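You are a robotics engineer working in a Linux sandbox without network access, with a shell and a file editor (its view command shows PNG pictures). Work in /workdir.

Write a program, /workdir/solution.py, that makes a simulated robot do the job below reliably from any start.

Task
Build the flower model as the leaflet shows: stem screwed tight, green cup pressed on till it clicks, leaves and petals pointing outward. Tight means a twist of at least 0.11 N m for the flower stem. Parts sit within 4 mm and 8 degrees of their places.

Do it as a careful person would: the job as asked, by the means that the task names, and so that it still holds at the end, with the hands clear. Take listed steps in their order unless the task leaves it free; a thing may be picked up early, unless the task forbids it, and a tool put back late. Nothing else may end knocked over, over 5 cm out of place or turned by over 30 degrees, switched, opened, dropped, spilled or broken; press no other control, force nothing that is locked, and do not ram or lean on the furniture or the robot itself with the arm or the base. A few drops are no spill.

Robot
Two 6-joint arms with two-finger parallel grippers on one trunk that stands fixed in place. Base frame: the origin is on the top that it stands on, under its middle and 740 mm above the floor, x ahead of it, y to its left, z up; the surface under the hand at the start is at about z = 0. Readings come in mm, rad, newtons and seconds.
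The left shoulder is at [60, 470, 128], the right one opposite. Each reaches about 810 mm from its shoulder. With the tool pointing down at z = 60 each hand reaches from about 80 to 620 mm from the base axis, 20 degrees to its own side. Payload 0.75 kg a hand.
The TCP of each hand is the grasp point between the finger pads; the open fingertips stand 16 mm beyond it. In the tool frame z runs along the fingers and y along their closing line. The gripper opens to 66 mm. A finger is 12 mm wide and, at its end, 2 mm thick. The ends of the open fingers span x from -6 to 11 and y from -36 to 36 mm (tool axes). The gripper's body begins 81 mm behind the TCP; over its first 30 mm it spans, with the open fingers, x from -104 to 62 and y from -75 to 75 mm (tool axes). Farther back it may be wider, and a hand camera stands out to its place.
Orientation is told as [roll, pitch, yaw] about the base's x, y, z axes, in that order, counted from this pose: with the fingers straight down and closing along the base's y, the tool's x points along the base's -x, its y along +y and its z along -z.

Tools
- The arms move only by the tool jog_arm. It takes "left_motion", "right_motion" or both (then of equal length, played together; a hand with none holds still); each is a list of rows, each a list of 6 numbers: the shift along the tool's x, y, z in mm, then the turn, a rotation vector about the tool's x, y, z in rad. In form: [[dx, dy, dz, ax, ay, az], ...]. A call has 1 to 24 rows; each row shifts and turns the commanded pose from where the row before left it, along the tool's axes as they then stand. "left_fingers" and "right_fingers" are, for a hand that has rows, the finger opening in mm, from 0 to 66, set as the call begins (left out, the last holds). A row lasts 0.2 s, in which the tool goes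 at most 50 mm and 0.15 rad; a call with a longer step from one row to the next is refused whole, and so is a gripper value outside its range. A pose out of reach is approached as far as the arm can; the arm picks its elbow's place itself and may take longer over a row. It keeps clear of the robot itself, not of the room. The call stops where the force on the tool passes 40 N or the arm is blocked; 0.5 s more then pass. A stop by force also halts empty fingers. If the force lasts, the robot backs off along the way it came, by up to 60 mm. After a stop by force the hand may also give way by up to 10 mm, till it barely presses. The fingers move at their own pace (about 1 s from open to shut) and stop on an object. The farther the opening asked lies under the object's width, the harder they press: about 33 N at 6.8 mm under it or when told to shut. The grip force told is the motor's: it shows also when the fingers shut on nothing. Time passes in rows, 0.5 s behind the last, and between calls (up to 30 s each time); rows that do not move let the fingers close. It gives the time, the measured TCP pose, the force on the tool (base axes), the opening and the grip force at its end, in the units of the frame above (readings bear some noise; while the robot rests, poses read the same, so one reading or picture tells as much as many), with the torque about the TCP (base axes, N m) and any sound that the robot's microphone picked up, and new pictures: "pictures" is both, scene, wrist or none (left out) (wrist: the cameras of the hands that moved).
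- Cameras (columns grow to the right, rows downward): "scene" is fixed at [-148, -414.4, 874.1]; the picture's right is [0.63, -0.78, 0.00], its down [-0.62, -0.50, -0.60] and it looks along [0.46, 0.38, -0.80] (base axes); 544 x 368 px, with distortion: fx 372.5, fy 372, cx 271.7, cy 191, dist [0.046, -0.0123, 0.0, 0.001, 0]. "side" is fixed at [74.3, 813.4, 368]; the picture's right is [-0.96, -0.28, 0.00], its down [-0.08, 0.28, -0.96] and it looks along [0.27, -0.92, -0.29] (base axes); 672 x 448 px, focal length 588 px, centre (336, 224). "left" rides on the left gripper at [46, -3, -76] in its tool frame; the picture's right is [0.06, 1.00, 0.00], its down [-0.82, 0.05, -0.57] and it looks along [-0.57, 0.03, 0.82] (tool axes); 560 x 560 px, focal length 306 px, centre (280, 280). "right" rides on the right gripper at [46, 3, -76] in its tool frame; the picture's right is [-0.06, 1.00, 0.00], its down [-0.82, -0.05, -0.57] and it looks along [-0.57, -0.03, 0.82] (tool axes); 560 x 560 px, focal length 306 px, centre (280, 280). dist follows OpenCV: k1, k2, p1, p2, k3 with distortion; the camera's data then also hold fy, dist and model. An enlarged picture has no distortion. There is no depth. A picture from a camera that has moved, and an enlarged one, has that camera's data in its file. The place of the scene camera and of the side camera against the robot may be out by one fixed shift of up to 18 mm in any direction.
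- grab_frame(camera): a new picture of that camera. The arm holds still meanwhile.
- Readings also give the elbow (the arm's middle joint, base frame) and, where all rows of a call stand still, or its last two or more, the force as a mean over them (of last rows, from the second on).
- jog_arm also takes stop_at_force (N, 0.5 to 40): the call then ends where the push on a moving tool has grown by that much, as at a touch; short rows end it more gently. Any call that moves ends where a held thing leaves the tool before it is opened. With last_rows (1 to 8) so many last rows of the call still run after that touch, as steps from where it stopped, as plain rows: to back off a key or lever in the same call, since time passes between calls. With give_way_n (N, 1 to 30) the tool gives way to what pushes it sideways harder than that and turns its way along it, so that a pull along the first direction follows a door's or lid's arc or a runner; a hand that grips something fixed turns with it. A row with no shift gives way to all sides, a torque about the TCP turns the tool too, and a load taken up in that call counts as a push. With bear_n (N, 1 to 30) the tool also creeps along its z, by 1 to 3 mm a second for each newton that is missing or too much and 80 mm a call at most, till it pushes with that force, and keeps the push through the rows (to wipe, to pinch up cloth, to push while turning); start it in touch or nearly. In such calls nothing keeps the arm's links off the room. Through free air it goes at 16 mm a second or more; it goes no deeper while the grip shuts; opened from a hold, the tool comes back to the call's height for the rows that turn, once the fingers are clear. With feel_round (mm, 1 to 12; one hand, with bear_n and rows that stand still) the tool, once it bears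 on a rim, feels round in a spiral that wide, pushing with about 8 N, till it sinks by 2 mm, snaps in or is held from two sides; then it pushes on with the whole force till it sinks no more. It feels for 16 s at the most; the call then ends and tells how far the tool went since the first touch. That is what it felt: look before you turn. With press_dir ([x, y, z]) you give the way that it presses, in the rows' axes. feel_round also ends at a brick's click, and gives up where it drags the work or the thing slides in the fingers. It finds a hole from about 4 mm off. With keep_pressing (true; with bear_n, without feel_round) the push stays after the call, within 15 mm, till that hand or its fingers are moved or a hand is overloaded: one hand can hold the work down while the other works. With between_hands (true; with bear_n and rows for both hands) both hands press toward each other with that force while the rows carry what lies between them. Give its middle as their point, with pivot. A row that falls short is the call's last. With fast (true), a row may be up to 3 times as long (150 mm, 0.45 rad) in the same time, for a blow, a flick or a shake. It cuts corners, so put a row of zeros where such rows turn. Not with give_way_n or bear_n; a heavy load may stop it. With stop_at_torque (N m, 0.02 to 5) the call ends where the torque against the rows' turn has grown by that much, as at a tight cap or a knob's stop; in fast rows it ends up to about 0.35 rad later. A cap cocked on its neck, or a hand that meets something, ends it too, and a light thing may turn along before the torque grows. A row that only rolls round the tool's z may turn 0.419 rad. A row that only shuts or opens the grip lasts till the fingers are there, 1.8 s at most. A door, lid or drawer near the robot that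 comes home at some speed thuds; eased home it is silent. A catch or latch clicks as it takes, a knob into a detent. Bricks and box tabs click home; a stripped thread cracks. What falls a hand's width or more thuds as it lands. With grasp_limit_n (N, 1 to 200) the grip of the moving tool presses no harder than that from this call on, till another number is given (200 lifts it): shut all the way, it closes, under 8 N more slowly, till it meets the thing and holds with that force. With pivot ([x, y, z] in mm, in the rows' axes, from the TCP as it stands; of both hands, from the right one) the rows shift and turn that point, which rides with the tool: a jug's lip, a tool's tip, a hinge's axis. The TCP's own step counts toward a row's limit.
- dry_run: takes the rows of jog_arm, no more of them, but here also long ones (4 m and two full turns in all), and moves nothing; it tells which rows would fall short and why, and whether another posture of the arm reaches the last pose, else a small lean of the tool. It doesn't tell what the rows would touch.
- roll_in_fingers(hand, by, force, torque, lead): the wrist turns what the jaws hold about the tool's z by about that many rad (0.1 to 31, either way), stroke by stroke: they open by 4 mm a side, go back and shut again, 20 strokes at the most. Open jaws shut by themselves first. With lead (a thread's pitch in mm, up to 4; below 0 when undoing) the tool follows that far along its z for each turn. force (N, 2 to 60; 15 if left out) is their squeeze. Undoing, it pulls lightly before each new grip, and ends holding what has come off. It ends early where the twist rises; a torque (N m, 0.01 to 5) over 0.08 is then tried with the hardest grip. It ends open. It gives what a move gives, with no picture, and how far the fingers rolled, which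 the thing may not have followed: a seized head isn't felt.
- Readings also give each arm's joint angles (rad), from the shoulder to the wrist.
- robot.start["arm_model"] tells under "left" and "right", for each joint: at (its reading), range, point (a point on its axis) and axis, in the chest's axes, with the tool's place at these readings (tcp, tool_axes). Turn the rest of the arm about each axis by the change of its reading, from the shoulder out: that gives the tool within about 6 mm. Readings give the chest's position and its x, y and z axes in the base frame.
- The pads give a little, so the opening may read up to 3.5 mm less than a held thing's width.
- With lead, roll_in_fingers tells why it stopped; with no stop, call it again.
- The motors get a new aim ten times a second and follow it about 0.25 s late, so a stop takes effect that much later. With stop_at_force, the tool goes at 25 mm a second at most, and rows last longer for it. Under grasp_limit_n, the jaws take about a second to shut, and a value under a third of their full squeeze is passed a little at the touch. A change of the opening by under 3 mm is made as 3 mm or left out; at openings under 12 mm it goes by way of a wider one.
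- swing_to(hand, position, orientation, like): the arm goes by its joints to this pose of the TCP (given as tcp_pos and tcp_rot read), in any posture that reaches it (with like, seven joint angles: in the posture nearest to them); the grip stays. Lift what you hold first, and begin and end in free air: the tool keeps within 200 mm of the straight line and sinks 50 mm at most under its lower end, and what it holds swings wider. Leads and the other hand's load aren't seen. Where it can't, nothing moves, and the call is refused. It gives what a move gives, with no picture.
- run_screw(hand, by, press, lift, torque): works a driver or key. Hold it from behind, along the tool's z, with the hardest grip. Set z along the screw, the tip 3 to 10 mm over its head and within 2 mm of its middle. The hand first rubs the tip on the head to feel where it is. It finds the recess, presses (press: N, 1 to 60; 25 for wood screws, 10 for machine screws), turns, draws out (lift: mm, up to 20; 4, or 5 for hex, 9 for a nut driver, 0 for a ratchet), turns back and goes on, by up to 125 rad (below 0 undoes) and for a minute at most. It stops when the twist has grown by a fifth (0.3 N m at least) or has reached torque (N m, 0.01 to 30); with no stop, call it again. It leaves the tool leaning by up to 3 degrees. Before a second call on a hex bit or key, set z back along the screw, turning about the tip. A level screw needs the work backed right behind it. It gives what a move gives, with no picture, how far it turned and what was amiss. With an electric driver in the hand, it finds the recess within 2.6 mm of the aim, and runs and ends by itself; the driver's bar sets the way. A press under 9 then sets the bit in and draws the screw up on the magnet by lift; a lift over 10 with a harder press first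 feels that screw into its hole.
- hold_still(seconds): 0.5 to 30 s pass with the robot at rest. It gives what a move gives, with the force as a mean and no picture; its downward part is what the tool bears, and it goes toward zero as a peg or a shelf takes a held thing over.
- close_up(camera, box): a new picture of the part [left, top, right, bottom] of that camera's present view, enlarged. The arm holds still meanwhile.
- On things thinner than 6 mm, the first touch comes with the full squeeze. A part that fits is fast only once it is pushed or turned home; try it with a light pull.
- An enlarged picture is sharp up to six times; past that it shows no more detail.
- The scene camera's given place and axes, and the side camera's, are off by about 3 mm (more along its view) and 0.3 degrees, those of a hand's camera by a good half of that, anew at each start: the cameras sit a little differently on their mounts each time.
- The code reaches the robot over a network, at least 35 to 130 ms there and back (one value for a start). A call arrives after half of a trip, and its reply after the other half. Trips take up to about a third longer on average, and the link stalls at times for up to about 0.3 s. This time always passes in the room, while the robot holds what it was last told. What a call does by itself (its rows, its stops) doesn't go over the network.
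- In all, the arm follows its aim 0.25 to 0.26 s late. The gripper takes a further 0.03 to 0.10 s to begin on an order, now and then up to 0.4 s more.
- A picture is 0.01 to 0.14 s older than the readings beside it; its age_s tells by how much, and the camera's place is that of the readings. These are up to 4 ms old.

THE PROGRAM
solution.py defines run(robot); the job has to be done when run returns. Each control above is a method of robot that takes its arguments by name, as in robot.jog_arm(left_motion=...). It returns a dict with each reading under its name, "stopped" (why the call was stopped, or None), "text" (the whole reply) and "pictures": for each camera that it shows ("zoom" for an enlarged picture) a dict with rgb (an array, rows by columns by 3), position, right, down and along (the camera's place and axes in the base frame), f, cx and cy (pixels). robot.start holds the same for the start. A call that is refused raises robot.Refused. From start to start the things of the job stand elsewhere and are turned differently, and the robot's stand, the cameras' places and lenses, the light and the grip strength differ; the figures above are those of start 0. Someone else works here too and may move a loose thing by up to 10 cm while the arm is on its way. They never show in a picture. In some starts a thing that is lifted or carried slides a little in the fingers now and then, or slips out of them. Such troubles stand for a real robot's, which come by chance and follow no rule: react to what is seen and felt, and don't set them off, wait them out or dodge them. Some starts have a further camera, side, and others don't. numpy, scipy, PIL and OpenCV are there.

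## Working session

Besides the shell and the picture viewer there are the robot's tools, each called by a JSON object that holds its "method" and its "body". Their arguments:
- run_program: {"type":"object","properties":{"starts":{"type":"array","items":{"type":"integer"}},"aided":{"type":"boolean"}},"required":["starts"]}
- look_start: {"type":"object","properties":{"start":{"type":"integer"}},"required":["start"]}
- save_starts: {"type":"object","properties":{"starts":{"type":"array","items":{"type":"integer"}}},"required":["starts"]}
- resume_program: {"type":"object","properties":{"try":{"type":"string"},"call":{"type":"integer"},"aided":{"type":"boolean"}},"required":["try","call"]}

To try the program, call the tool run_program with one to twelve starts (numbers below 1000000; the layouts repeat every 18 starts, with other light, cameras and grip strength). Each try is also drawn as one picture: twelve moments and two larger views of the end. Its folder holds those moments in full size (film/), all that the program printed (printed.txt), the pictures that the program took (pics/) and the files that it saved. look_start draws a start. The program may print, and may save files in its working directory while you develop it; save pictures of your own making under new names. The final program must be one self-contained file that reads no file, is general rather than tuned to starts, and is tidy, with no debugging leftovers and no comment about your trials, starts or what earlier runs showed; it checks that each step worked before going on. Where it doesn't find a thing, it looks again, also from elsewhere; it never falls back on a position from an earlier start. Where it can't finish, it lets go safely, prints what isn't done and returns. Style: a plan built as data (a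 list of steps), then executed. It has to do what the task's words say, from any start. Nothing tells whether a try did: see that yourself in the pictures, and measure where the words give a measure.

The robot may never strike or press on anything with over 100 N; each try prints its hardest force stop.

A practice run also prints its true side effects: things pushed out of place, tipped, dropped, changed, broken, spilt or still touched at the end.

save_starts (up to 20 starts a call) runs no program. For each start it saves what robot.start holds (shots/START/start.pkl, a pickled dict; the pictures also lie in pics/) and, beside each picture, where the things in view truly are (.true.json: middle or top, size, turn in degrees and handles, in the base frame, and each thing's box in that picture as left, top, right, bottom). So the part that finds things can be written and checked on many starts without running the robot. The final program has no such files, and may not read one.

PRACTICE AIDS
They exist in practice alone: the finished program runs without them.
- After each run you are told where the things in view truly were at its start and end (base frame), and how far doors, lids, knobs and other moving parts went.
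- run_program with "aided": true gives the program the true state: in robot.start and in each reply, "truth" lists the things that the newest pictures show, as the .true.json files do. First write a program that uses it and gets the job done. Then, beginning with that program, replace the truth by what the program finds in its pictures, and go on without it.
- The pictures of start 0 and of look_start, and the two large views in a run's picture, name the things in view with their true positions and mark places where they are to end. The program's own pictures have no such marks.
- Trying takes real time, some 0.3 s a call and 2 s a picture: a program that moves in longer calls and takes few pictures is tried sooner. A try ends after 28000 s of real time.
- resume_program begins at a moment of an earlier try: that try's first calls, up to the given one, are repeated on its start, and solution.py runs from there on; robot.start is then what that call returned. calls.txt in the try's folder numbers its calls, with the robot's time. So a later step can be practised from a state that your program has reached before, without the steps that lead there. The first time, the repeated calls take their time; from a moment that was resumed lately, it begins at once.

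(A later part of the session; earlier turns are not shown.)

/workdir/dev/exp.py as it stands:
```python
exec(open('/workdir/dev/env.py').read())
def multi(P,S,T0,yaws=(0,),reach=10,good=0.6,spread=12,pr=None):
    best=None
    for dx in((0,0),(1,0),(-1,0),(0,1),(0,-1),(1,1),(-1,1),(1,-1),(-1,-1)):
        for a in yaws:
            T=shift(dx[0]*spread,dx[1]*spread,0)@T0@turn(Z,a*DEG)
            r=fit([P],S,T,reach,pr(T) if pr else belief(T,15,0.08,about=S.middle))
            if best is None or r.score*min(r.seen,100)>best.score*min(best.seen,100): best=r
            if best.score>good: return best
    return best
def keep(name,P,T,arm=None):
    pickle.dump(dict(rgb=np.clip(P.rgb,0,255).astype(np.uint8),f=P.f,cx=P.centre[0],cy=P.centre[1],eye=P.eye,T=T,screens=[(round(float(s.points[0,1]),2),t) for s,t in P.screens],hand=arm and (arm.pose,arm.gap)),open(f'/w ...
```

```bash
cd /workdir; cat src/f_find.py src/g_room.py src/h_choose.py
```

```text
# ----------------------------------------------------------------------------
# Finding things: blobs of a paint are matched with silhouettes, and the best matches are fitted.
# ----------------------------------------------------------------------------
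def resting_poses(kind, floor):
    """Poses over the origin, each with a flag that tells whether the thing stands upright in it."""
    for roll, pitch, height in kind.rests:
        upright = roll == 0 and pitch < 10
        period = kind.period if upright else 360
        for yaw in np.arange(0, period or 1, 15 if period != 72 else 9):
            T = turn(Z, yaw * DEG) @ turn(Y, pitch * DEG) @ turn(X, roll * DEG)
            yield shift(0, 0, floor + height - put(T, kind.shape.points)[:, 2].min()) @ T, upright


def matches(picture, evidence, centre, area, kind, floor):
    """Poses in which the kind's patch would explain the blob at centre, with a score for each."""
    depth = put(inv(picture.eye), picture.on_level(centre, floor + 25))[2]
    zoom = min(30 / kind.patch.radius, 1.5) * depth / picture.f
    side, border = 80, 25
    corner = centre - (side / 2 + border) / zoom
    crop = cv2.warpAffine(evidence, np.c_[np.eye(2) * zoom, (0.5 - corner) * zoom - 0.5], (side + 2 * border,) * 2,
                          borderValue=0.5)
    found = []
    for T, upright in resting_poses(kind, floor):
        middle = put(T, kind.patch.middle)
        start = picture.on_level(centre, middle[2])
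        inside = filled((picture.triangles(kind.patch, shift(start - middle) @ T)[0] - centre) * zoom + side / 2,
                        (side, side))
        if not 0.3 < area * zoom ** 2 / (inside.sum() + 1) < 15:
            continue
        ring = grown(inside, 4) & ~grown(inside, 1)
        template = (inside / max(inside.sum(), 1) - 0.6 * ring / max(ring.sum(), 1)).astype(np.float32)
        _, score, _, place = cv2.minMaxLoc(cv2.matchTemplate(crop, template, cv2.TM_CCORR))
        spot = picture.on_level(centre + (np.array(place) - border) / zoom, middle[2])
        found.append((score + 0.03 * upright, kind, shift(spot - middle) @ T, upright))
    return found


def identify(picture, candidates, others, sure):
    """The best fit among these matches, as a kind and a fit."""
    best, tried = None, []
    candidates = sorted(candidates, key=lambda match: -match[0])
    for score, kind, T, upright in candidates:
        if score < max(0.42, candidates[0][0] - 0.22) or len(tried) == 14 or best and best[1].score > 0.85:
            break
        if any(kind is other and norm(gap_between(T, U)[3:]) < 20 * DEG for other, U in tried):
            continue
        tried.append((kind, T))
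        tilt = math.hypot(0.03 if upright else 0.25, 0 if sure else 0.05)
        prior = belief(T, (12, 12, 5 if sure else 15), (tilt, tilt, 0.3), np.eye(4), kind.patch.middle)
        found = fit([picture], kind.bare if upright and kind is not PISTIL else kind.shape, T, 7, prior, others, 100)
        if found.seen >= 25 and (best is None or found.score > best[1].score):
            best = kind, found
    return best if best and best[1].score > 0.5 else None


def discover(picture, kinds, known, floor, sure=True):
    """Things of these kinds in the picture, apart from the known (shape, pose) pairs.
    floor gives the height of what lies under a point. sure: the camera's place is well known."""
    known, found = list(known), []
    for paint in dict.fromkeys(kind.paint for kind in kinds):
        painted, given_up = picture.mask(paint), np.zeros(picture.rgb.shape[:2], bool)
        painted = ~grown(~grown(painted, picture.f / 300), picture.f / 300)
        fresh = True
        while fresh:
            fresh = False
            hidden = grown(picture.cover(picture.screens + known), picture.f / 100)
            evidence = np.where(hidden, 0.5, painted).astype(np.float32)
            count, labels, stats, centres = cv2.connectedComponentsWithStats((painted & ~hidden & ~given_up).astype(np.uint8))
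            for k in 1 + np.argsort(-stats[1:, cv2.CC_STAT_AREA]):
                area, centre = stats[k, cv2.CC_STAT_AREA], centres[k] + 0.5
                place = picture.on_level(centre, 30)
                far = put(inv(picture.eye), place)[2]
                if not (-120 < place[0] < 680 and abs(place[1]) < 680 and norm(place - picture.eye[:3, 3]) < 640
                        and area * (far / picture.f) ** 2 > 60):
                    continue
                best = identify(picture, [match for kind in kinds if kind.paint == paint
                                          for match in matches(picture, evidence, centre, area, kind, floor(place))],
                                known, sure)
                if best:
                    found.append(best)
                    known.append((best[0].shape, best[1].pose))
                    fresh = len(found) < 20
                    break
                given_up |= labels == k
    return found


# ----------------------------------------------------------------------------
# The table: what stands where, and how much room it leaves the hands.
# ----------------------------------------------------------------------------
class Setback(Exception):
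    """A step did not go as planned."""


class Thing:
    """Its pose is counted from its host's (a hand or another thing), if it has one."""

    def __init__(self, kind, T, trust=1.0):
        self.kind, self.local, self.trust = kind, T, trust
        self.host, self.seat, self.failures = None, None, 0

    @property
    def pose(self):
        return self.host.pose @ self.local if self.host else self.local

    @pose.setter
    def pose(self, T):
        self.local = inv(self.host.pose) @ T if self.host else T

    @property
    def middle(self):
        return put(self.pose, self.kind.shape.middle)

    @property
    def upright(self):
        return self.pose[2, 2] > math.cos(9 * DEG)

    def attach(self, host):
        T, self.host = self.pose, host
        self.pose = T


@lru_cache(None)
def hand_hull(gap):
    """Corners, planes and the index of each convex piece's first plane."""
    pieces = list(finger_shape(gap).points.reshape(4, 10, 3)[::2, :8])
    for back, front, half, far, near in ((-30, 26, min(gap / 2 + 42, 75), -82, -60), (-24, 24, 75, -112, -81),
                                         (20, 64, 22, -125, -74), (-106, 30, 42, -160, -106),
                                         (-42, 42, 42, -230, -111)):
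        pieces.append(np.array([[x, y, z] for x in (back, front) for y in (-half, half) for z in (far, near)]))
    planes = [np.unique(ConvexHull(piece).equations.round(4), axis=0) for piece in pieces]
    return np.vstack(pieces), np.vstack(planes), np.cumsum([0] + [len(p) for p in planes[:-1]])


# A view is counted from the left shoulder and mirrored for the right: bearing, distance, height, camera's way, lean.
HOME = (5, 300, 330, -90, -5)


def view_pose(arm, view):
    bearing, distance, height, way, lean = view
    side = np.sign(arm.shoulder[1])
    place = arm.shoulder * [1, 1, 0] + rot(Z * side * bearing * DEG) @ X * distance + Z * height
    return tool_pose(place, side * (bearing + way) * DEG, lean * DEG)


def fixtures(arms):
    """Points on the camera's pole and on the arms' feet."""
    posts = [lathe([(50, 0), (50, 50), (30, 90), (40, 400)], "blank")]
    posts += [moved(shift(*arm.shoulder[:2], 0), lathe([(105, 0), (105, 22), (75, 25), (75, 175)], "blank"))
              for arm in arms]
    return Shape(*posts).cloud(15.0)


class Table:
    def __init__(self, arms):
        self.arms, self.things, self.fixtures = arms, [], fixtures(arms)

    def all(self, *kinds):
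        return [thing for thing in self.things if thing.kind in kinds]

    def one(self, kind):
        return next(iter(self.all(kind)), None)

    def loose(self, *kinds):
        return [thing for thing in self.all(*kinds) if thing.seat is None and thing.host not in self.arms]

    def held(self, arm):
        return next((thing for thing in self.things if thing.host is arm), None)

    def shapes(self, *without):
        return [(thing.kind.shape, thing.pose) for thing in self.things
                if thing not in without and thing.kind not in (TRAY, BOARD)]

    def floor(self, points):
        """The height of the tray or the table under these points."""
        tray = self.one(TRAY)
        if tray is None:
            return TRAY_TOP / 2
        return TRAY_TOP * np.all(np.abs(put(inv(tray.pose), points)[..., :2]) < TRAY_HALF + 8, axis=-1)


class Room:
    """The room that one arm has among all things but some, while the other is at home."""

    def __init__(self, table, arm, *without):
        self.table, self.arm = table, arm
        other = table.arms[1 - table.arms.index(arm)]
        self.points = np.vstack([put(thing.pose, thing.kind.cloud) for thing in table.things
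                                 if thing not in without and thing.host is not arm]
                                + [table.fixtures, put(view_pose(other, HOME), hand_hull(66)[0])])
        self.tree = cKDTree(self.points)

    def hand(self, T, gap):
        corners, planes, firsts = hand_hull(round(gap))
        corners = put(T, corners)
        least = np.min(corners[:, 2] - self.table.floor(corners))
        near = self.points[self.tree.query_ball_point(put(T, [-15, 0, -105]), 175)]
        if len(near):
            heights = planes[:, :3] @ put(inv(T), near).T + planes[:, 3:]
            least = min(least, np.maximum.reduceat(heights, firsts).min())
        return least

    def part(self, kind, T):
        points = put(T, kind.cloud[::2])
        return min(self.tree.query(points, distance_upper_bound=40)[0].min() - 1.5,
                   np.min(points[:, 2] - self.table.floor(points)))

    def whole(self, q, gap):
        """The clearance of the forearm, the hand and what it holds."""
        elbow, wrist, _ = self.arm.frames(q)
        forearm = self.tree.query(np.linspace((elbow + wrist) / 2, wrist, 6), distance_upper_bound=90)[0].min() - 40
        T, held = self.arm.tool(q), self.table.held(self.arm)
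        return min(forearm, self.hand(T, gap), self.part(held.kind, T @ held.local) if held else 99)

    def route(self, goal, gap):
        """A clear path of readings to the goal: straight if that will do, else over the top."""
        arm, best = self.arm, (3.0, None)
        A, B = arm.pose, arm.tool(goal)
        enough = min(22, self.whole(arm.q, gap) - 1.5, self.whole(goal, gap) - 1.5)
        for height, pull in ((0, 0), (110, 0), (160, 0), (210, 0), (260, 0), (310, 0), (260, 90), (340, 90)):
            ends = []
            for T in (A, B):
                inward = (arm.shoulder - T[:3, 3]) * [1, 1, 0]
                ends.append(shift(unit(inward) * min(pull, norm(inward) - 330) * (norm(inward) > 330)
                                  + Z * max(0, height - T[2, 3])) @ T)
            rise, fall = (np.clip(arm.line(*pair, 40), LOWEST + 0.03, HIGHEST - 0.03)
                          for pair in ((A, ends[0]), (B, ends[1])))
            path = [*rise, *fall[::-1], goal] if height else [goal]
            least = 99.0
            for last, q in zip([arm.q] + path, path):
                for between in np.linspace(last, q, int(np.abs((q - last) * SWEEPS).sum() / 25) + 2)[1:]:
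                    least = min(least, self.whole(between, gap)) if least > min(best[0], enough) else least
            if least > enough:
                return path
            best = max(best, (least, path), key=lambda option: option[0])
        if best[1] is None:
            raise Setback("there is no clear way for the arm")
        return best[1]

    def stance(self, options, slack=0.1):
        """The cheapest of (cost, tool pose, way out, finger gap, ...) options, with its full cost."""
        rated, best = [], (math.inf, None)
        for option in options:
            cost, T, out = option[:3]
            cost += strain(self.arm, T, slack)
            if cost < math.inf:
                rated.append((cost + strain(self.arm, shift(out) @ T, slack - 0.06), option))
        for cost, option in sorted(rated, key=lambda pair: pair[0]):
            if cost >= best[0]:
                break
            _, T, out, gap = option[:4]
            for share in (0, 0.5, 1):
                clear = self.hand(shift(out * share) @ T, gap) if cost < best[0] else 0
                cost += math.inf if clear < 1.5 else (max(0, 9 + 6 * share - clear) / 7) ** 2
            if cost < best[0]:
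                best = cost, option
        return best


def strain(arm, T, least):
    """What it costs to bring the joints so near their limits."""
    q = arm.solve(T)
    slack = arm.room(q)
    return math.inf if slack < least else (max(0, 0.35 - slack) / 0.25) ** 2 + 0.05 * q[3] ** 2 + 0.01 * q[5] ** 2


SWEEPS = np.array([500, 400, 300, 150, 200, 100])


# ----------------------------------------------------------------------------
# Choosing: which arm takes which part by which grip.
# ----------------------------------------------------------------------------
Handling = namedtuple("Handling", "cost arm thing grip tool opening")
APPROACH = 45.0


def takings(kind, T, grip):
    """Ways to bring open fingers to this grip on a part that lies at T."""
    for spin in kind.spins:
        tool = T @ spin @ grip.tool
        if tool[2, 2] < -0.3:
            for spare, cost in ((18, 0), (11, 0.8)):
                yield cost + tool[2, 1] ** 2, tool, -APPROACH * tool[:3, 2], grip.width + spare, spin


def seatings(kind, seat, grip):
    """Ways to seat a part that is held by this grip."""
    return [(0, seat @ spin @ grip.tool, Z * (kind.depth + 12), grip.width + 8, spin) for spin in kind.spins]


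def choose(table, things, grips, onward):
    """The best handling of one of these things, or None. onward(room, grip) is the cost of what follows."""
    best = Handling(math.inf, *[None] * 5)
    for arm in table.arms:
        near = [(thing, Room(table, arm, thing)) for thing in things if norm(thing.middle - arm.shoulder) < 800]
        room = Room(table, arm, *things[:len(things) == 1])
        for grip in sorted(grips, key=lambda each: each.cost):
            for thing, around in near:
                if grip.cost < best.cost:
                    cost, option = around.stance(takings(thing.kind, thing.pose, grip))
                    cost += grip.cost + 2 * thing.failures
                    if cost < best.cost:
                        cost += onward(room, grip)
                    if cost < best.cost:
                        best = Handling(cost, arm, thing, grip, option[1], option[3])
    return best if best.arm else None


def free_places(room, kind):
    """Poses in which a part could lie flat and clear of everything, in mixed order."""
    lying = turn(Y, kind.rests[0 if kind is CUP else 1][1] * DEG)
    lying = shift(-put(lying, kind.shape.middle) * [1, 1, 0] - Z * put(lying, kind.cloud)[:, 2].min()) @ lying
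    for x, y, yaw in np.random.default_rng(0).uniform((60, -420, 0), (500, 420, 2 * math.pi), (8000, 3)):
        T = shift(x, y, 0) @ turn(Z, yaw) @ lying
        points = put(T, kind.cloud[::5])
        floor = room.table.floor(np.vstack([points + [8, 8, 0], points - [8, 8, 0]]))
        if not np.ptp(floor) and room.tree.query(points, distance_upper_bound=20)[0].min() > 18:
            yield shift(0, 0, np.max(floor)) @ T


def lay_bys(table, thing, seat):
    """Places that the thing can be taken to its seat from: (cost, pose), cheapest first."""
    kind, places = thing.kind, []
    rooms = [Room(table, arm, thing) for arm in table.arms]
    endings = sorted(((grip.cost + room.stance(seatings(kind, seat, grip), 0.12)[0], room, grip)
                      for room in rooms for grip in kind.grips), key=lambda ending: ending[0])
    for T in free_places(rooms[0], kind):
        best = math.inf
        for cost, room, grip in endings:
            if cost < best and norm(T[:3, 3] - room.arm.shoulder) < 700:
                best = min(best, cost + room.stance(takings(kind, T, grip), 0.2)[0])
        if best < math.inf:
            places.append((best, T))
        if len(places) == (300 if kind.period else 40):
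            break
    return sorted(places, key=lambda place: place[0])


def layings(kind, places, grip):
    """Ways to lay a part that is held by this grip at one of these places."""
    return [(cost + more, *option) for cost, T in places for more, *option in takings(kind, T, grip) if more < 0.1]


def seats(kind):
    """The kind's seats, in the frame of the base or, for what goes on it, of the cup."""
    return {STEM: [shift(0, 0, STEM_FOOT)], LEAF: LEAF_SEATS,
            CUP: [shift(0, 0, CUP_TOP) @ turn(Z, 36 * DEG)], PETAL: PETAL_SEATS,
            PISTIL: [shift(0, 0, BOSS)], STAMEN: STAMEN_SEATS}[kind]


def host_of(kind):
    return BASE if kind in (STEM, LEAF, CUP) else CUP
```

```bash
cd /workdir; cat src/i_survey.py src/j_handle.py src/k_build.py
```

```text
# ----------------------------------------------------------------------------
# Looking round: where the arms truly are, and where the things are.
# ----------------------------------------------------------------------------
VIEWS = (HOME, (-65, 330, 320, -90, 10), (-55, 340, 320, 0, 5), (-25, 330, 330, 70, 0), (-85, 280, 330, 100, -10))
FURTHER_VIEWS = ((-60, 400, 250, 0, 10), (-20, 380, 250, 0, 5), (-45, 300, 260, 160, -15), (-100, 330, 280, -60, 0),
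                 (20, 330, 280, 90, 0), (-75, 420, 260, -90, 0), (-35, 420, 260, 90, 0))
CLOSE_LOOKS = ((0, 15), (90, 0), (-90, 0), (160, -20), (0, -5))
PARTS = (STEM, LEAF, CUP, PETAL, PISTIL, STAMEN)


def gaze(arm, point, distance, way, lean):
    """A pose from which the hand's camera sees the point just over the fingers."""
    outward = unit((point - arm.shoulder) * [1, 1, 0])
    T = tool_pose([0, 0, 0], heading(outward) + way * DEG, lean * DEG)
    eye = T @ arm.mount
    T[:3, 3] = point - eye[:3, :3] @ unit([0, -0.42, 1]) * distance - eye[:3, 3]
    return next((U for back in range(0, 90, 10) for U in [shift(-outward * back) @ T]
                 if arm.room(arm.solve(U)) > 0.05), None)


def nearest_turn(kind, T, like):
    """The pose that looks the same as T and is turned most like the other."""
    return max((T @ spin for spin in kind.spins), key=lambda U: np.sum(U[:3, :3] * like[:3, :3]))


class Scout:
    def __init__(self, robot):
        self.arms = [Arm(robot, side) for side in ("left", "right")]
        self.table, self.bearings = Table(self.arms), Bearings(self.arms)

    def go(self, arm, T, fingers=None):
        """Take the arm to T through free air, with the other arm at home."""
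        for each, goal, gap in [(other, view_pose(other, HOME), None) for other in self.arms
                                if other is not arm] + [(arm, T, fingers)]:
            if each is not arm and norm(each.pose[:3, 3] - goal[:3, 3]) < 60:
                continue
            q = each.solve(goal)
            if each.room(q) < -0.05:
                raise Setback("a place is out of reach")
            path = Room(self.table, each).route(np.clip(q, LOWEST, HIGHEST), max(each.gap, gap or 0))
            if not each.follow(path, gap):
                raise Setback(f"the {each.side} arm was stopped: {each.reply['stopped']}")

    def try_going(self, arm, T):
        try:
            if T is not None:
                self.go(arm, T)
            return T is not None
        except Setback:
            return False

    def spot(self, arm, thing, slack=5.0, picture=None):
        """Fit a thing, which may be out by slack mm, in an enlarged picture. Gives the fit, or None."""
        kind, T = thing.kind, thing.pose
        level = kind is BASE or thing.upright
        shape = kind.bare if level and (kind is not PISTIL or thing.seat is not None) else kind.shape
        picture = picture or arm.look(put(T, shape.points), 7 + slack)
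        others, tilt = self.table.shapes(thing), (0.15 * slack + (1.5 if level else 8)) * DEG
        prior = belief(T, (slack + 2, slack + 2, slack), (tilt, tilt, 8 * DEG), np.eye(4), shape.middle)
        best = fit([picture], shape, T, slack, prior, others)
        for angle in range(0, 360, 60):
            if best.score > 0.65:
                break
            start = shift(rot(Z * angle * DEG) @ X * 1.5 * slack) @ T
            best = max(best, fit([picture], shape, start, slack, prior, others), key=lambda found: found.score)
        return best if best.score > 0.5 and best.seen >= 25 else None

    def sight(self, arm, thing, slack=5.0, picture=None):
        """Look at a thing and note where it is. The base and the cup also show how the arm's readings err."""
        found = self.spot(arm, thing, slack, picture)
        if found and thing in self.bearings.marks:
            self.bearings.sight(arm, thing, found)
        elif found:
            thing.pose = found.pose
        return found is not None

    def landmarks(self, arm, picture):
        """Look for the base and the cup while the arm's readings are still rough."""
        for kind, found in discover(picture, [BASE, CUP], [], lambda place: TRAY_TOP, False):
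            if found.score < 0.6 or found.pose[2, 2] < 0.97:
                continue
            thing, seen = self.table.one(kind), Thing(kind, found.pose)
            found = self.spot(arm, seen, 8)
            if not found:
                continue
            if thing is None:
                height = TRAY_TOP + (BASE_THICK if kind is BASE else CUP_FOOT)
                thing = Thing(kind, shift(*found.pose[:2, 3], height) @ turn(Z, heading(found.pose[:3, 0])))
                self.table.things.append(thing)
                self.bearings.mark(thing, (40, 40, 0.3), np.array([0.15, 0.15, 6]) * DEG)
            self.bearings.sight(arm, thing, found._replace(pose=nearest_turn(kind, found.pose, thing.pose)))
            return

    def get_bearings(self):
        """Learn the cameras' and the arms' errors from the base and the cup, seen from several sides."""
        for arm in self.arms:
            arm.follow([arm.solve(view_pose(arm, HOME))], 66)
        for arm in self.arms:
            for k, view in enumerate(VIEWS[1:] + FURTHER_VIEWS):
                if k >= 2 and self.table.one(BASE) and arm.errors.any():
                    break
                self.go(arm, view_pose(arm, view))
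                data = arm.robot.grab_frame(camera=arm.side)["pictures"][arm.side]
                if k == 0:
                    arm.learn_camera(data)
                self.landmarks(arm, arm.picture(data))
            for thing in list(self.bearings.marks):
                for way, lean in CLOSE_LOOKS[:5 if thing.kind is BASE else 3]:
                    if (norm(thing.middle - arm.shoulder) < (700 if thing.kind is BASE else 620)
                            and self.try_going(arm, gaze(arm, thing.pose[:3, 3], 270, way, lean))):
                        self.sight(arm, thing, 12)
        if not self.table.one(BASE):
            raise Setback("the base is nowhere to be seen")

    def scan(self, arm):
        """Take a wide picture: forget the loose things that have gone, and add those that are new."""
        picture, table, known = arm.look(), self.table, []
        for thing in table.all(BASE, *PARTS):
            shape, T = thing.kind.shape, thing.pose
            if thing.host is not arm and picture.inside(picture.pixels(thing.middle), -60):
                found = fit([picture], thing.kind.bare, T, 7, belief(T, 6, 2 * DEG, about=shape.middle),
                            table.shapes(thing), 60)
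                if found.score > 0.45:
                    T = found.pose
                elif (thing in table.loose(*PARTS) and found.score < 0.25 and self.in_sight(picture, thing)
                      and not self.sight(arm, thing, 8)):
                    self.forget(thing)
                    continue
            known.append((shape, T))
        for kind, found in discover(picture, self.missing(), known, table.floor):
            thing = Thing(kind, found.pose)
            twin = any(norm(other.middle - thing.middle) < 18 for other in table.all(kind))
            if kind in self.missing() and not twin:
                found = self.spot(arm, thing)
                if found and found.score > 0.62:
                    thing.pose = found.pose
                    table.things.append(thing)
        return picture

    def in_sight(self, picture, thing):
        """Whether the picture would show most of the thing."""
        whole = outline(picture, thing.kind.bare, thing.pose, None, 60)
        screen = joined([picture.triangles(*item) for item in picture.screens + self.table.shapes(thing)])
        shown = outline(picture, thing.kind.bare, thing.pose, screen, 60)
        return bool(shown and picture.inside(picture.pixels(thing.middle), 30) and len(shown.uv) > 0.6 * len(whole.uv)
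                    and norm(thing.middle - picture.eye[:3, 3]) < 480)

    def forget(self, thing):
        self.table.things.remove(thing)
        self.bearings.unmark(thing)

    def missing(self):
        return [kind for kind in PARTS if len(self.table.all(kind)) < kind.count]

    def find_furniture(self, kind, pictures, starts):
        best = None
        for T in starts:
            prior = belief(T, (60, 60, 0.5), np.array([0.1, 0.1, 5]) * DEG)
            found = fit(pictures, kind.shape, T, 30, prior, self.table.shapes(), 120, finest=4)
            if best is None or found.score > best.score:
                best = found
            if best.score > 0.6:
                break
        if best.score > 0.25:
            self.table.things.append(Thing(kind, best.pose))

    def survey(self):
        pictures = []
        for arm in self.arms[::-1]:
            for view in VIEWS[1:] + VIEWS[:1]:
                if self.try_going(arm, view_pose(arm, view)):
                    pictures.append(self.scan(arm))
        x, y, _ = self.table.one(BASE).middle
        self.find_furniture(TRAY, pictures, [shift(x + dx, y + dy, TRAY_TOP) for dy in (60, 20, 100, -20, -60)
                                             for dx in (30, 75, -15)])
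        x = (self.table.one(TRAY) or self.table.one(BASE)).middle[0]
        self.find_furniture(BOARD, pictures, [shift(x + dx, dy, 0) for dx in (200, 245)
                                              for dy in (0, 50, -50, 100, -100, 150, -150)])

    def search(self, kind, near=None):
        """Look for a loose part of this kind: round a place first, then everywhere."""
        looks = []
        if near is not None:
            arm = min(self.arms, key=lambda each: norm(each.shoulder - near))
            looks += [(arm, gaze(arm, near * [1, 1, 0], 330, way, lean)) for way, lean in CLOSE_LOOKS[:4]]
        side = near if near is not None else Y * (1 if kind is PETAL else -1)
        looks += [(arm, view_pose(arm, view)) for views in (VIEWS, FURTHER_VIEWS)
                  for arm in sorted(self.arms, key=lambda each: norm(each.shoulder - side)) for view in views]
        for arm, T in looks:
            if kind not in self.missing():
                break
            if self.try_going(arm, T):
                self.scan(arm)


# ----------------------------------------------------------------------------
# Taking parts up and laying them down.
# ----------------------------------------------------------------------------
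def centred(kind, local):
    """How a part that lay so between the open fingers sits in them once they have shut."""
    pad = put(inv(local), TIPS - 5 * Z)
    axis = local[:3, 1] if kind.period == 360 else local[:3, 2]
    goal = Y * np.sign(axis[1]) if kind.period == 360 else axis * [1, 0, 1]
    pad = pad * [1, 0, 1] if kind.period == 360 else pad * Z
    at = put(local, pad)
    return shift(at * [1, 0, 1]) @ pose(swing(axis, goal)) @ shift(-at) @ local


class Handler(Scout):
    def steer(self, arm, T, step=20.0, **options):
        if not arm.move(T, step, **options):
            raise Setback(f"the {arm.side} arm was stopped: {arm.reply['stopped']}")

    def grip_of(self, arm):
        """The grip in which the arm has its part."""
        thing = self.table.held(arm)
        return Grip(inv(thing.local), thing.kind.grips[0].width, 0.0)

    def holds(self, arm):
        return self.grip_of(arm).width - 5.5 < arm.gap < self.grip_of(arm).width + 6

    def line_up(self, plan):
        """Bring the open fingers round the part, looking at it on the way. Gives the pose to grip in."""
        arm, thing, tool, opening = plan.arm, plan.thing, plan.tool, plan.opening
        self.go(arm, tool @ shift(0, 0, -APPROACH), opening)
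        self.scan(arm)
        back = APPROACH
        for _ in range(6):
            if thing not in self.table.things or not self.sight(arm, thing, 6 if back == APPROACH else 3):
                self.lose(thing, thing.middle)
                raise Setback(f"the {thing.kind.name} is not where it was")
            options = list(takings(thing.kind, thing.pose, plan.grip))
            turned = [norm(gap_between(tool, option[1])[3:]) for option in options]
            _, option = Room(self.table, arm, thing).stance(
                [option for option, angle in zip(options, turned) if angle < min(turned) + 1e-6], 0.05)
            if option is None:
                raise Setback(f"the {thing.kind.name} cannot be taken as planned")
            change = gap_between(tool @ shift(TIPS), option[1] @ shift(TIPS))
            tool, opening = option[1], option[3]
            if norm(change[:3]) > 12 or norm(change[3:]) > 12 * DEG:
                back = APPROACH
                self.go(arm, tool @ shift(0, 0, -back), opening)
            elif back == APPROACH:
                self.steer(arm, tool @ shift(0, 0, -back), fingers=opening)
                back = 18.0
                self.steer(arm, tool @ shift(0, 0, -back), 10)
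            else:
                arm.settle(tool @ shift(0, 0, -back), 1.2, 1)
                self.steer(arm, tool, 5)
                arm.settle(tool, 0.8, 2)
                return tool
        raise Setback(f"the {thing.kind.name} is hard to make out")

    def take(self, plan):
        arm, thing = plan.arm, plan.thing
        thing.failures += 1
        self.line_up(plan)
        local = inv(arm.pose) @ thing.pose
        arm.fingers(0, grasp_limit_n=200)
        thing.host, thing.local = arm, centred(thing.kind, local)
        self.bearings.unmark(thing)
        if not self.holds(arm):
            self.let_go(arm, plan.opening, -APPROACH * arm.pose[:3, 2])
            raise Setback(f"the fingers missed the {thing.kind.name}")
        self.steer(arm, shift(0, 0, thing.kind.depth + 16) @ arm.pose, 6)
        self.examine(arm)
        thing.failures -= 1

    def examine(self, arm):
        """See how the held part sits in the fingers."""
        thing = self.table.held(arm)
        if not self.holds(arm):
            raise Setback(f"the {thing.kind.name} has slipped out")
        shape, T = thing.kind.shape, thing.pose
        picture = arm.look(put(T, shape.points), 10)
        pad = shift(TIPS - 5 * Z)
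        prior = belief(T, (3, 0.5, 3), np.array([1.5, 10, 1.5]) * DEG, arm.pose, (inv(thing.local) @ pad)[:3, 3])
        best = fit([picture], shape, T, 4, prior)
        for angle, slide in ((0, 6), (12, 0), (-12, 0), (12, 6), (-12, 6), (25, 3), (-25, 3), (0, 12), (40, 3), (-40, 3)):
            if best.score > 0.7:
                break
            start = arm.pose @ pad @ shift(0, 0, slide) @ turn(Y, angle * DEG) @ inv(pad) @ thing.local
            best = max(best, fit([picture], shape, start, 4, prior), key=lambda found: found.score)
        if best.score > 0.45 and best.seen >= 20:
            thing.pose = best.pose

    def let_go(self, arm, opening, way):
        thing = self.table.held(arm)
        if thing:
            thing.attach(None)
        arm.fingers(opening)
        self.steer(arm, shift(way) @ arm.pose, 8)

    def lose(self, thing, near):
        """The thing is not where it was thought to be: look for it."""
        if thing in self.table.things:
            self.forget(thing)
        self.search(thing.kind, near)

    def lay_down(self, arm, places):
        """Lay the held part at the best of these (cost, pose) places, and look where it has come to rest."""
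        thing, room = self.table.held(arm), Room(self.table, arm)
        _, option = room.stance(layings(thing.kind, places, self.grip_of(arm)), 0.06)
        if option is None:
            raise Setback(f"there is no place to lay the {thing.kind.name}")
        _, tool, out, opening, _ = option
        self.go(arm, shift(0, 0, 30) @ tool)
        self.steer(arm, shift(0, 0, 6) @ tool, 8)
        self.steer(arm, tool, 3)
        self.let_go(arm, opening, out)
        if not self.sight(arm, thing, 8):
            self.lose(thing, thing.middle)

    def fetch(self, kind, seat):
        """Take up a part of this kind so that it can be seated, laying it down first if need be. Gives the arm."""
        for _ in range(3):
            if not self.table.loose(kind):
                self.search(kind)
            things = self.table.loose(kind)
            if not things:
                raise Setback(f"no {kind.name} is to be seen")
            plan = choose(self.table, things, kind.grips, lambda room, grip: room.stance(seatings(kind, seat, grip))[0])
            if plan:
                self.take(plan)
                return plan.arm
            places = lay_bys(self.table, things[0], seat)
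            plan = choose(self.table, things, kind.all_grips,
                          lambda room, grip: room.stance(layings(kind, places, grip))[0])
            if not plan:
                break
            self.take(plan)
            self.lay_down(plan.arm, places)
        raise Setback(f"no {kind.name} can be taken to its seat")


# ----------------------------------------------------------------------------
# Building.
# ----------------------------------------------------------------------------
class Builder(Handler):
    def doubt(self, arm, T, host, point):
        """How uncertain a point of the host would be after a look from T."""
        lens = arm.robot.start["pictures"][arm.side]
        held = self.table.held(arm)
        picture = Picture(lens, T @ arm.mount)
        screens = [(finger_shape(arm.gap), T), *self.table.shapes(host, held)]
        screens += [(held.kind.shape, T @ held.local)] if held else []
        line = outline(picture, host.kind.bare, host.pose, joined([picture.triangles(*s) for s in screens]), 80)
        if line is None or len(line.uv) < 25:
            return math.inf
        J = edge_rows(picture, host.pose, line.points, line.normals)[1]
        H = belief(host.pose, (6, 6, 2), np.array([1, 1, 5]) * DEG) + J.T @ J * 0.1
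        A = np.c_[np.eye(3), np.cross(np.eye(3), point).T]
        return math.sqrt(np.trace(A @ np.linalg.solve(H, A.T)))

    def view_seat(self, arm, host, seat, tool):
        """Look at the host from near this pose, past the fingers and what they hold."""
        room, views = Room(self.table, arm), []
        for up in (0, 30, 70, 120):
            for x, y in ((0, 0), (-45, 0), (-90, 0), (0, 55), (0, -55), (-45, 100), (-45, -100), (50, 0)):
                offset = Z * up + x * unit(np.cross(tool[:3, 1], -Z)) + y * tool[:3, 1]
                q = arm.solve(shift(offset) @ tool)
                if arm.room(q) > 0.03 and room.whole(q, arm.gap) > (14 if offset.any() else 5):
                    views.append((self.doubt(arm, shift(offset) @ tool, host, seat[:3, 3]) + norm(offset) / 120, offset))
        for cost, offset in sorted(views, key=lambda view: view[0])[:3]:
            self.go(arm, shift(offset) @ tool)
            self.bearings.loosen(host, (2, 2, 0.3), np.array([0.15, 0.15, 1.5]) * DEG)
            if self.sight(arm, host):
                return
        raise Setback(f"the {host.kind.name} is not where it was")

    def next_seat(self, kind):
        """The free seat that is farthest from the arm that has the parts on its side."""
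        host = self.table.one(host_of(kind))
        taken = [thing.seat for thing in self.table.all(kind)]
        shoulder = self.arms[kind is not PETAL].shoulder
        return host, max((k for k in range(kind.count) if k not in taken),
                         key=lambda k: norm((host.pose @ seats(kind)[k])[:3, 3] - shoulder))

    def fit_part(self, kind):
        host, number = self.next_seat(kind)
        seat = seats(kind)[number]
        arm = self.fetch(kind, host.pose @ seat)
        thing = self.table.held(arm)
        _, option = Room(self.table, arm).stance(seatings(kind, host.pose @ seat, self.grip_of(arm)), 0.04)
        if option is None:
            raise Setback(f"the {kind.name} sits wrongly in the fingers")
        spin = option[4]
        self.view_seat(arm, host, seat, shift(0, 0, kind.depth + 12) @ option[1])
        self.insert(arm, thing, host, seat @ spin)
        self.let_go(arm, option[3], Z * 35)
        thing.seat = number
        thing.attach(host)
        self.sight(arm, thing, 3)
        tr("SEATED", kind.name, show(inv(host.pose @ seat @ spin) @ thing.pose))
        if kind is CUP:
            thing.attach(None)
            self.bearings.unmark(host)
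            self.bearings.mark(thing, (1.5, 1.5, 1), np.array([0.7, 0.7, 1]) * DEG)
            host.attach(thing)

    def insert(self, arm, thing, host, seat):
        depth = thing.kind.depth
        tool = lambda *p: host.pose @ seat @ shift(*p) @ inv(thing.local)
        place = lambda: (inv(host.pose @ seat) @ thing.pose @ shift(0, 0, -depth))[:3, 3] + depth * Z
        push = lambda force: arm.bend(-Z * force, put(thing.local, [0, 0, 0]))
        self.go(arm, tool(0, 0, depth + 12))
        self.examine(arm)
        self.steer(arm, tool(0, 0, depth + 4), 4)
        arm.settle(tool(0, 0, depth + 4), 0.6)
        tr("over", place().round(1))
        self.steer(arm, tool(0, 0, depth - 2), 1.5, push=push(3))
        tr("touch", place().round(1))
        for radii in ((0.5, 2.8), (2.8, 4.5)):
            if place()[2] < depth - 3:
                break
            path = [arm.solve(tool(*(rot(Z * k * math.pi / 4) @ X * r + Z * (depth - 2))))
                    for k, r in enumerate(np.linspace(*radii, 24))]
            arm.follow(path, push=push(3))
            tr("spiral", place().round(1))
        for force in (6, 6, 10, 14, 18, 22, 26, 30):
            x, y, z = place()
            ok = arm.move(tool(x, y, max(z - 2, -1)), 2, push=push(force))
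            tr("push", force, place().round(1), ok, arm.reply[arm.side + "_ft_force"], arm.gap)
        arm.move(arm.pose @ shift(0, 0, -0.1), push=0.0, free=False)
        tr("relaxed", place().round(1))

    def screw(self):
        base, stem = self.table.one(BASE), self.table.one(STEM)
        arm = min(self.arms, key=lambda each: norm(each.shoulder - base.middle))
        at = lambda roll, z=85: tool_pose(base.pose[:3, 3] + z * Z, heading(base.middle - arm.shoulder) - roll)
        self.go(arm, at(-2.2, 150), 34)
        self.bearings.loosen(base, (2, 2, 0.3), np.array([0.15, 0.15, 1.5]) * DEG)
        self.sight(arm, base)
        for stroke in range(12):
            self.steer(arm, at(-2.2), 10) if stroke == 0 else arm.follow([arm.solve(at(-2.2))])
            arm.settle(at(-2.2), 0.7)
            self.sight(arm, stem, 3)
            tr("stem", show(stem.local))
            arm.fingers(0, grasp_limit_n=15)
            for roll in np.linspace(-2.2, 2.2, 5)[1:]:
                arm.follow([arm.solve(at(roll, 84.5))], push=arm.bend(-Z * 2, np.zeros(3)))
                twist = -arm.reply[arm.side + "_moment"][2]
                tr("  twist", twist, ((arm.aim - arm.q)[5] / DEG).round(2), (arm.pose[:3, 3] - base.pose[:3, 3]).round(1), arm.reply[arm.side + "_grasp_force"])
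                if abs(twist) > 0.12:
                    break
            if abs(twist) > 0.12:
                break
            arm.fingers(34)
        for force in (20, 25, 30):
            arm.jog([[0, 0, 0, 0, 0, 0]] * 3, 0, grasp_limit_n=force)
            arm.jog([[0, 0, 0, 0, 0, 0.05]] * 3)
            arm.aim = arm.aim + [0, 0, 0, 0, 0, 0.15]
            tr("  final", force, arm.reply[arm.side + "_moment"], ((arm.aim - arm.q)[5] / DEG).round(2), arm.reply[arm.side + "_grasp_force"])
        arm.fingers(34)
        self.steer(arm, shift(0, 0, 65) @ arm.pose, 12)
        self.sight(arm, stem, 3)
        tr("stem", show(stem.local))
        stem.local = seats(STEM)[0]
```

```bash
cd /workdir; cat dev/hook.py; cat solution.py; cat mont.py; cat dev/env.py dev/off.py; ls runs/025_start0 runs/025_start0/pics; cat runs/025_start0/trace.txt; cat runs/025_start0/printed.txt
```

```text
"""dev hooks: trace of fits with overlays, state saving"""
exec(open('/workdir/dev/env.py').read())
import io
_fit=fit;TR=open('trace.txt','w');RB=[None];LAST=[None]
KN={id(getattr(k,a)):k.name for k in(TRAY,BOARD,BASE,CUP,STEM,LEAF,PETAL,PISTIL,STAMEN) for a in('shape','bare')}
def tr(*a): print(RB[0].n if RB[0] else 0,*a,file=TR,flush=True)
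def fit(pictures,shape,T,*a,**k):
    f=_fit(pictures,shape,T,*a,**k);c=sys._getframe(1).f_code.co_name
    if c not in('identify','scan'):
        n=RB[0].n;nm=KN.get(id(shape),'fingers');key=(n,nm)
        if LAST[0] is None or LAST[0][0]!=key or f.score>LAST[0][1]:
            LAST[0]=(key,f.score);d=gap_between(T,f.pose)
            tr(' fit',c,nm,'%.2f'%f.score,f.seen,f.pose[:3,3].round(1),'tilt %.1f'%(math.acos(min(1,f.pose[2,2]))/DEG),'d',d[:3].round(1),(d[3:]/DEG).round(1))
            if len(pictures)==1: cv2.imwrite(f'o{n:04d}_{nm}.jpg',overlay(pictures[0],[(shape,f.pose)]))
    return f
CL=('Arm','Thing','Table','Bearings','Scout','Builder')
def dump(b,name=None):
    R=RB[0];ids={};out=[]
    def enc(o):
        if isinstance(o,Kind): return ('K',o.name)
        if isinstance(o,Logged): return ('R',)
        if type(o).__name__ in CL:
            if id(o) not in ids:
                ids[id(o)]=len(out);out.append(None);out[ids[id(o)]]=(type(o).__name__,{k:enc(v) for k,v in o.__dict__.items() if k!='reply'})
            return ('O',ids[id(o)])
        if isinstance(o,list): return ('L',[enc(x) for x in o])
        return ('V',o)
    enc(b);st={**R.start,'pictures':{k:{**v,'rgb':v['rgb']} for k,v in R.start['pictures'].items() if k in('left','right')}}
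    if not os.path.exists('start.pkl'): pickle.dump(st,open('start.pkl','wb'))
    pickle.dump((R.n,out),open(f'state{R.n:04d}.pkl','wb'));tr('STATE',name)
def load(run,n,robot=None):
    st=pickle.load(open(f'/workdir/runs/{run}/start.pkl','rb'));n,out=pickle.load(open(f'/workdir/runs/{run}/state{n:04d}.pkl','rb'))
    R=None
    if robot: R=RB[0]=Logged(robot,st);R.n=n
    objs=[object.__new__(globals()['Builder' if c=='Scout' and 'Builder' in globals() else c]) for c,_ in out]
    KK={k.name:k for k in(TRAY,BOARD,BASE,*PARTS)}
    def dec(e): return KK[e[1]] if e[0]=='K' else R if e[0]=='R' else objs[e[1]] if e[0]=='O' else [dec(x) for x in e[1]] if e[0]=='L' else e[1]
    for o,(c,d) in zip(objs,out): o.__dict__.update({k:dec(v) for k,v in d.items()})
    if robot:
        for a in objs[0].arms: a.read(robot.start)
    return objs[0]
MID={'petal':[40,0,13],'leaf':[44,0,20.5],'stamen':[0,0,21],'pistil':[0,0,25],'stem':[0,0,58.5],'cup':[0,0,-11],'base':[0,0,-6]}
def check(b,st):
    th={}
    for f in glob.glob(f'/workdir/shots/{st%18}/pics/*.true.json'):
        for t in json.load(open(f))['things']: th[(t['name'],tuple(t['centre']))]=t
    s=''
    for t in b.table.things:
        k=t.kind
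        if k.name not in MID: s+=f' {k.name}{t.pose[:2,3].round()}/{heading(t.pose[:3,0])/DEG:.1f}';continue
        p=put(t.pose,MID[k.name]);c=min((x for x in th.values() if k.name in x['name']),key=lambda x:norm(p-x['centre']))
        s+=f" {k.name[:4]}({','.join('%.0f'%x for x in p-c['centre'])}"+(f" t{math.acos(min(1,t.pose[2,2]))/DEG-c['tilt']:.0f} y{wrap(heading(t.pose[:3,0])/DEG-c['yaw'],360):.0f}" if k in(PETAL,LEAF) else '')+')'
    return s+' missing '+str([k.name for k in b.missing()])
def startno(): return int(os.getcwd().split('start')[-1])
exec(open('/workdir/dev/hook.py').read())
def run(robot):
    b=load('023_start0',195,robot);b.table.one(STEM).local=seats(STEM)[0]
    b.fit_part(LEAF);dump(b,'leaf')
import sys,cv2,numpy as np
def mont(paths,out,cols=3,w=560,label=True):
    ims=[]
    for p in paths:
        im=cv2.imread(p) if isinstance(p,str) else p
        s=w/im.shape[1]; im=cv2.resize(im,(w,int(im.shape[0]*s)),interpolation=cv2.INTER_AREA if s<1 else cv2.INTER_CUBIC)
        if label and isinstance(p,str): cv2.putText(im,p.split('/')[-1][:-4],(3,14),0,0.5,(0,255,255),1)
        ims.append(im)
    h=max(i.shape[0] for i in ims)
    ims=[np.pad(i,((0,h-i.shape[0]),(0,0),(0,0))) for i in ims]
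    while len(ims)%cols: ims.append(np.zeros_like(ims[0]))
    cv2.imwrite(out,np.vstack([np.hstack(ims[k:k+cols]) for k in range(0,len(ims),cols)]))
if __name__=='__main__':
    mont(sys.argv[4:],sys.argv[1],int(sys.argv[2]),int(sys.argv[3]))
"""development harness: loads src, wraps the robot with a log, saves overlays"""
import sys,glob,pickle,os,time,json
for _f in sorted(glob.glob('/workdir/src/[a-z]_*.py')): exec(compile(open(_f).read(),_f,'exec'))
np.set_printoptions(precision=2,suppress=True,linewidth=170)
class Logged:
    def __init__(s,robot,start=None):
        s.r=robot;s.start=start or robot.start;s.n=0;s.h='left';s.Refused=robot.Refused;s.f=open('calls.log','w')
    def __getattr__(s,name):
        def f(**kw):
            r=getattr(s.r,name)(**kw);s.n+=1
            short={k:(len(v) if 'motion' in k else v) for k,v in kw.items()}
            extra=[l for l in r['text'].split('\n') if not l.startswith(('left_','right_','chest','time','left joints','right joints'))]
            h='left' if 'left_motion' in kw or kw.get('hand')=='left' else 'right' if 'right_motion' in kw or 'hand' in kw else s.h;s.h=h
            s.f.write(f"{s.n} t={r.get('time')} {name} {short} "+(f"pos {r[h+'_tcp_pos']} F {r[h+'_ft_force']} M {r[h+'_moment']} gap {r[h+'_finger_gap']} {r[h+'_grasp_force']}" if h+'_tcp_pos' in r else '')+(f" | {' | '.join(extra)}" if name not in('close_up','grab_frame') else '')+'\n');s.f.flush()
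            return r
        return f
def overlay(p,items,name=None,scale=1):
    im=cv2.resize(np.clip(p.rgb,0,255).astype(np.uint8)[...,::-1].copy(),None,fx=scale,fy=scale,interpolation=cv2.INTER_CUBIC)
    for it in items:
        sh,T=it[:2]
        scr=joined([p.triangles(*o) for o in p.screens]) if p.screens else None
        l=outline(p,sh,T,scr,150)
        if l is None: continue
        for u in l.uv: cv2.circle(im,tuple(((u*scale-0.5)*16).astype(int)),10,it[2] if len(it)>2 else (255,255,0),-1,cv2.LINE_AA,4)
    if name: cv2.imwrite(name,im)
    return im
def show(T): return f'{T[:3,3].round(1)} {(rotvec(T)/DEG).round(1)}'
exec(open('/workdir/dev/exp.py').read())
sys.path.insert(0,'/workdir')
from mont import mont
class Fake: pass
def truth(start,name):
    th={}
    for f in glob.glob(f'/workdir/shots/{start%18}/pics/*.true.json'):
        for t in json.load(open(f))['things']: th[(t['name'],tuple(t['centre']))]=t
    return [t for t in th.values() if name in t['name']]
def loadsurvey(st):
    r=Fake();r.start=pickle.load(open(f'/workdir/shots/{st%18}/start.pkl','rb'));A={s:Arm(r,s) for s in('left','right')}
    return A,pickle.load(open(f'/workdir/dev/survey/{st}.pkl','rb'))
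def setview(A,v):
    a=A[v[0]];a.q,a.gap,a.mount=v[1:4];return a,a.picture(v[4])
def pic(path):
    j=json.load(open(path[:-4]+'.json'));j['rgb']=cv2.imread(path)[...,::-1].copy();p=Picture(j,eye_of(j));p.path=path;return p
src=open('/workdir/dev/vis.py').read();exec(src[src.index('def shapefit'):src.index('def multi')])
runs/025_start0:
calls.log
calls.txt
film
film.png
o0198_leaf.jpg
o0201_leaf.jpg
o0205_leaf.jpg
o0212_leaf.jpg
o0216_leaf.jpg
o0219_leaf.jpg
o0224_leaf.jpg
o0226_base.jpg
o0228_leaf.jpg
o0245_leaf.jpg
pics
printed.txt
solution.py
start.pkl
state0245.pkl
trace.txt

runs/025_start0/pics:
230_zoom.json
230_zoom.png
232_right.json
232_right.png
233_zoom.json
233_zoom.png
236_zoom.json
236_zoom.png
240_zoom.json
240_zoom.png
248_zoom.json
248_zoom.png
251_left.json
251_left.png
252_zoom.json
252_zoom.png
256_zoom.json
256_zoom.png
261_zoom.json
261_zoom.png
263_zoom.json
263_zoom.png
265_zoom.json
265_zoom.png
283_zoom.json
283_zoom.png
198  fit spot leaf 0.99 277 [ 459.7 -295.2   22.4] tilt 3.0 d [-3.  -2.8  5. ] [-0.4 -0.8 -0.4]
201  fit spot leaf 0.96 276 [ 460.2 -295.1   22.9] tilt 2.9 d [-0.2  0.6  0.5] [ 0.5 -0.   0.1]
201    settle [-0.2 -0.7 -0.1] [-0.4 -0.4 -0.1] dq [ 0.27 -0.27  0.39 -0.61 -0.37  0.39] lead [-0.13 -0.31  0.12  0.1  -0.26 -0.12]
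202    settle [ 0.3 -0.2  0.1] [ 0.  -0.2 -0. ] dq [ 0.13  0.05 -0.09 -0.23  0.13  0.23] lead [ 0.22 -0.3   0.08 -0.28 -0.28  0.29]
205  fit examine leaf 0.43 93 [ 459.6 -300.3   37.7] tilt 7.2 d [  5.2   0.5 -12.9] [ 0.4 -9.5 -0.2]
212  fit spot leaf 0.95 232 [ 102.8 -182.2   10.6] tilt 34.5 d [ 1.9 -0.1 -2.3] [-1.4 -0.4 -0.5]
216  fit spot leaf 0.99 213 [ 102.6 -178.6   12.6] tilt 35.1 d [1.2 2.1 3.3] [0.4 0.6 0.3]
219  fit spot leaf 1.00 194 [ 102.5 -178.4   10.9] tilt 34.8 d [ 1.1  0.2 -1.3] [ 0.2 -0.3  0.5]
219    settle [3.8 0.4 1.6] [0.2 0.4 0.1] dq [ 0.11  0.4  -0.18  0.39  0.24  0.05] lead [-0.13 -0.39 -0.78 -0.21 -0.35  0.05]
221    settle [-0.5  0.2 -0. ] [ 0.2  0.1 -0.1] dq [ 0.03  0.15 -0.43  0.37  0.42 -0.54] lead [-0.17 -0.43 -0.91  0.32 -0.29 -0.38]
224  fit examine leaf 0.83 161 [  99.3 -185.7   41. ] tilt 45.0 d [-5.8  0.1 -3.6] [ 1.  10.2 -1.1]
226  fit spot base 0.94 89 [338.4 -11.1  32.8] tilt 0.3 d [ 0.3 -0.3  0.5] [ 0.1 -0.  -0.7]
228  fit examine leaf 0.79 163 [352.8  24.1  59.2] tilt 0.6 d [-0.2  0.1  0.1] [0.6 0.1 0.3]
229    settle [ 0.7  0.5 -0.8] [ 0.2 -0.1 -0.3] dq [ 0.17  0.08 -0.3  -0.2   0.37 -0.06] lead [ 0.22 -2.12  0.02  0.15 -0.22  0.1 ]
230    settle [ 0.7 -0.3  0.3] [ 0.  0. -0.] dq [ 0.04 -0.1   0.24  0.02 -0.12 -0.  ] lead [ 0.19 -0.49 -0.71 -0.2   0.11 -0.22]
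231    settle [ 0.5  0.2 -0.4] [-0.3  0.1  0.1] dq [-0.03 -0.17  0.23  0.27 -0.22  0.04] lead [ 0.12 -2.2   0.18  0.04 -0.4  -0.18]
232 over [ 0.2  0.3 17.4]
233 touch [1.3 1.2 8.8]
234 push 6 [1.3 1.1 8.7] True [5.4, -10.6, 3.3] 12.4
235 push 6 [1.3 1.2 8.7] True [-1.8, 2.0, 11.5] 12.4
236 push 10 [1.3 1.  8.6] True [1.4, -1.3, 17.2] 12.4
237 push 14 [1.3 0.9 8.5] True [0.7, -0.4, 18.7] 12.4
238 push 18 [1.3 0.9 8.5] True [-1.7, 3.5, 19.6] 12.4
239 push 22 [1.3 0.9 8.5] True [0.4, -0.4, 25.2] 12.4
240 push 26 [1.4 0.8 8.5] True [1.8, -3.8, 30.5] 12.4
241 push 30 [1.5 0.7 8.2] True [0.2, -2.0, 32.7] 12.4
242 relaxed [1.4 0.6 8.3]
245  fit spot leaf 0.07 241 [356.3  31.9  39.6] tilt 0.4 d [ 5.1  0.3 -1.4] [ 0.1 -0.4 -1.1]
245  fit spot leaf 0.08 236 [356.1  33.5  40.8] tilt 0.3 d [ 4.8  5.3 -0.2] [ 0.1 -0.2 -6.5]
245 SEATED leaf [1.5 0.6 8.3] [-0.1  0.1  0.4]
245 STATE leaf
```

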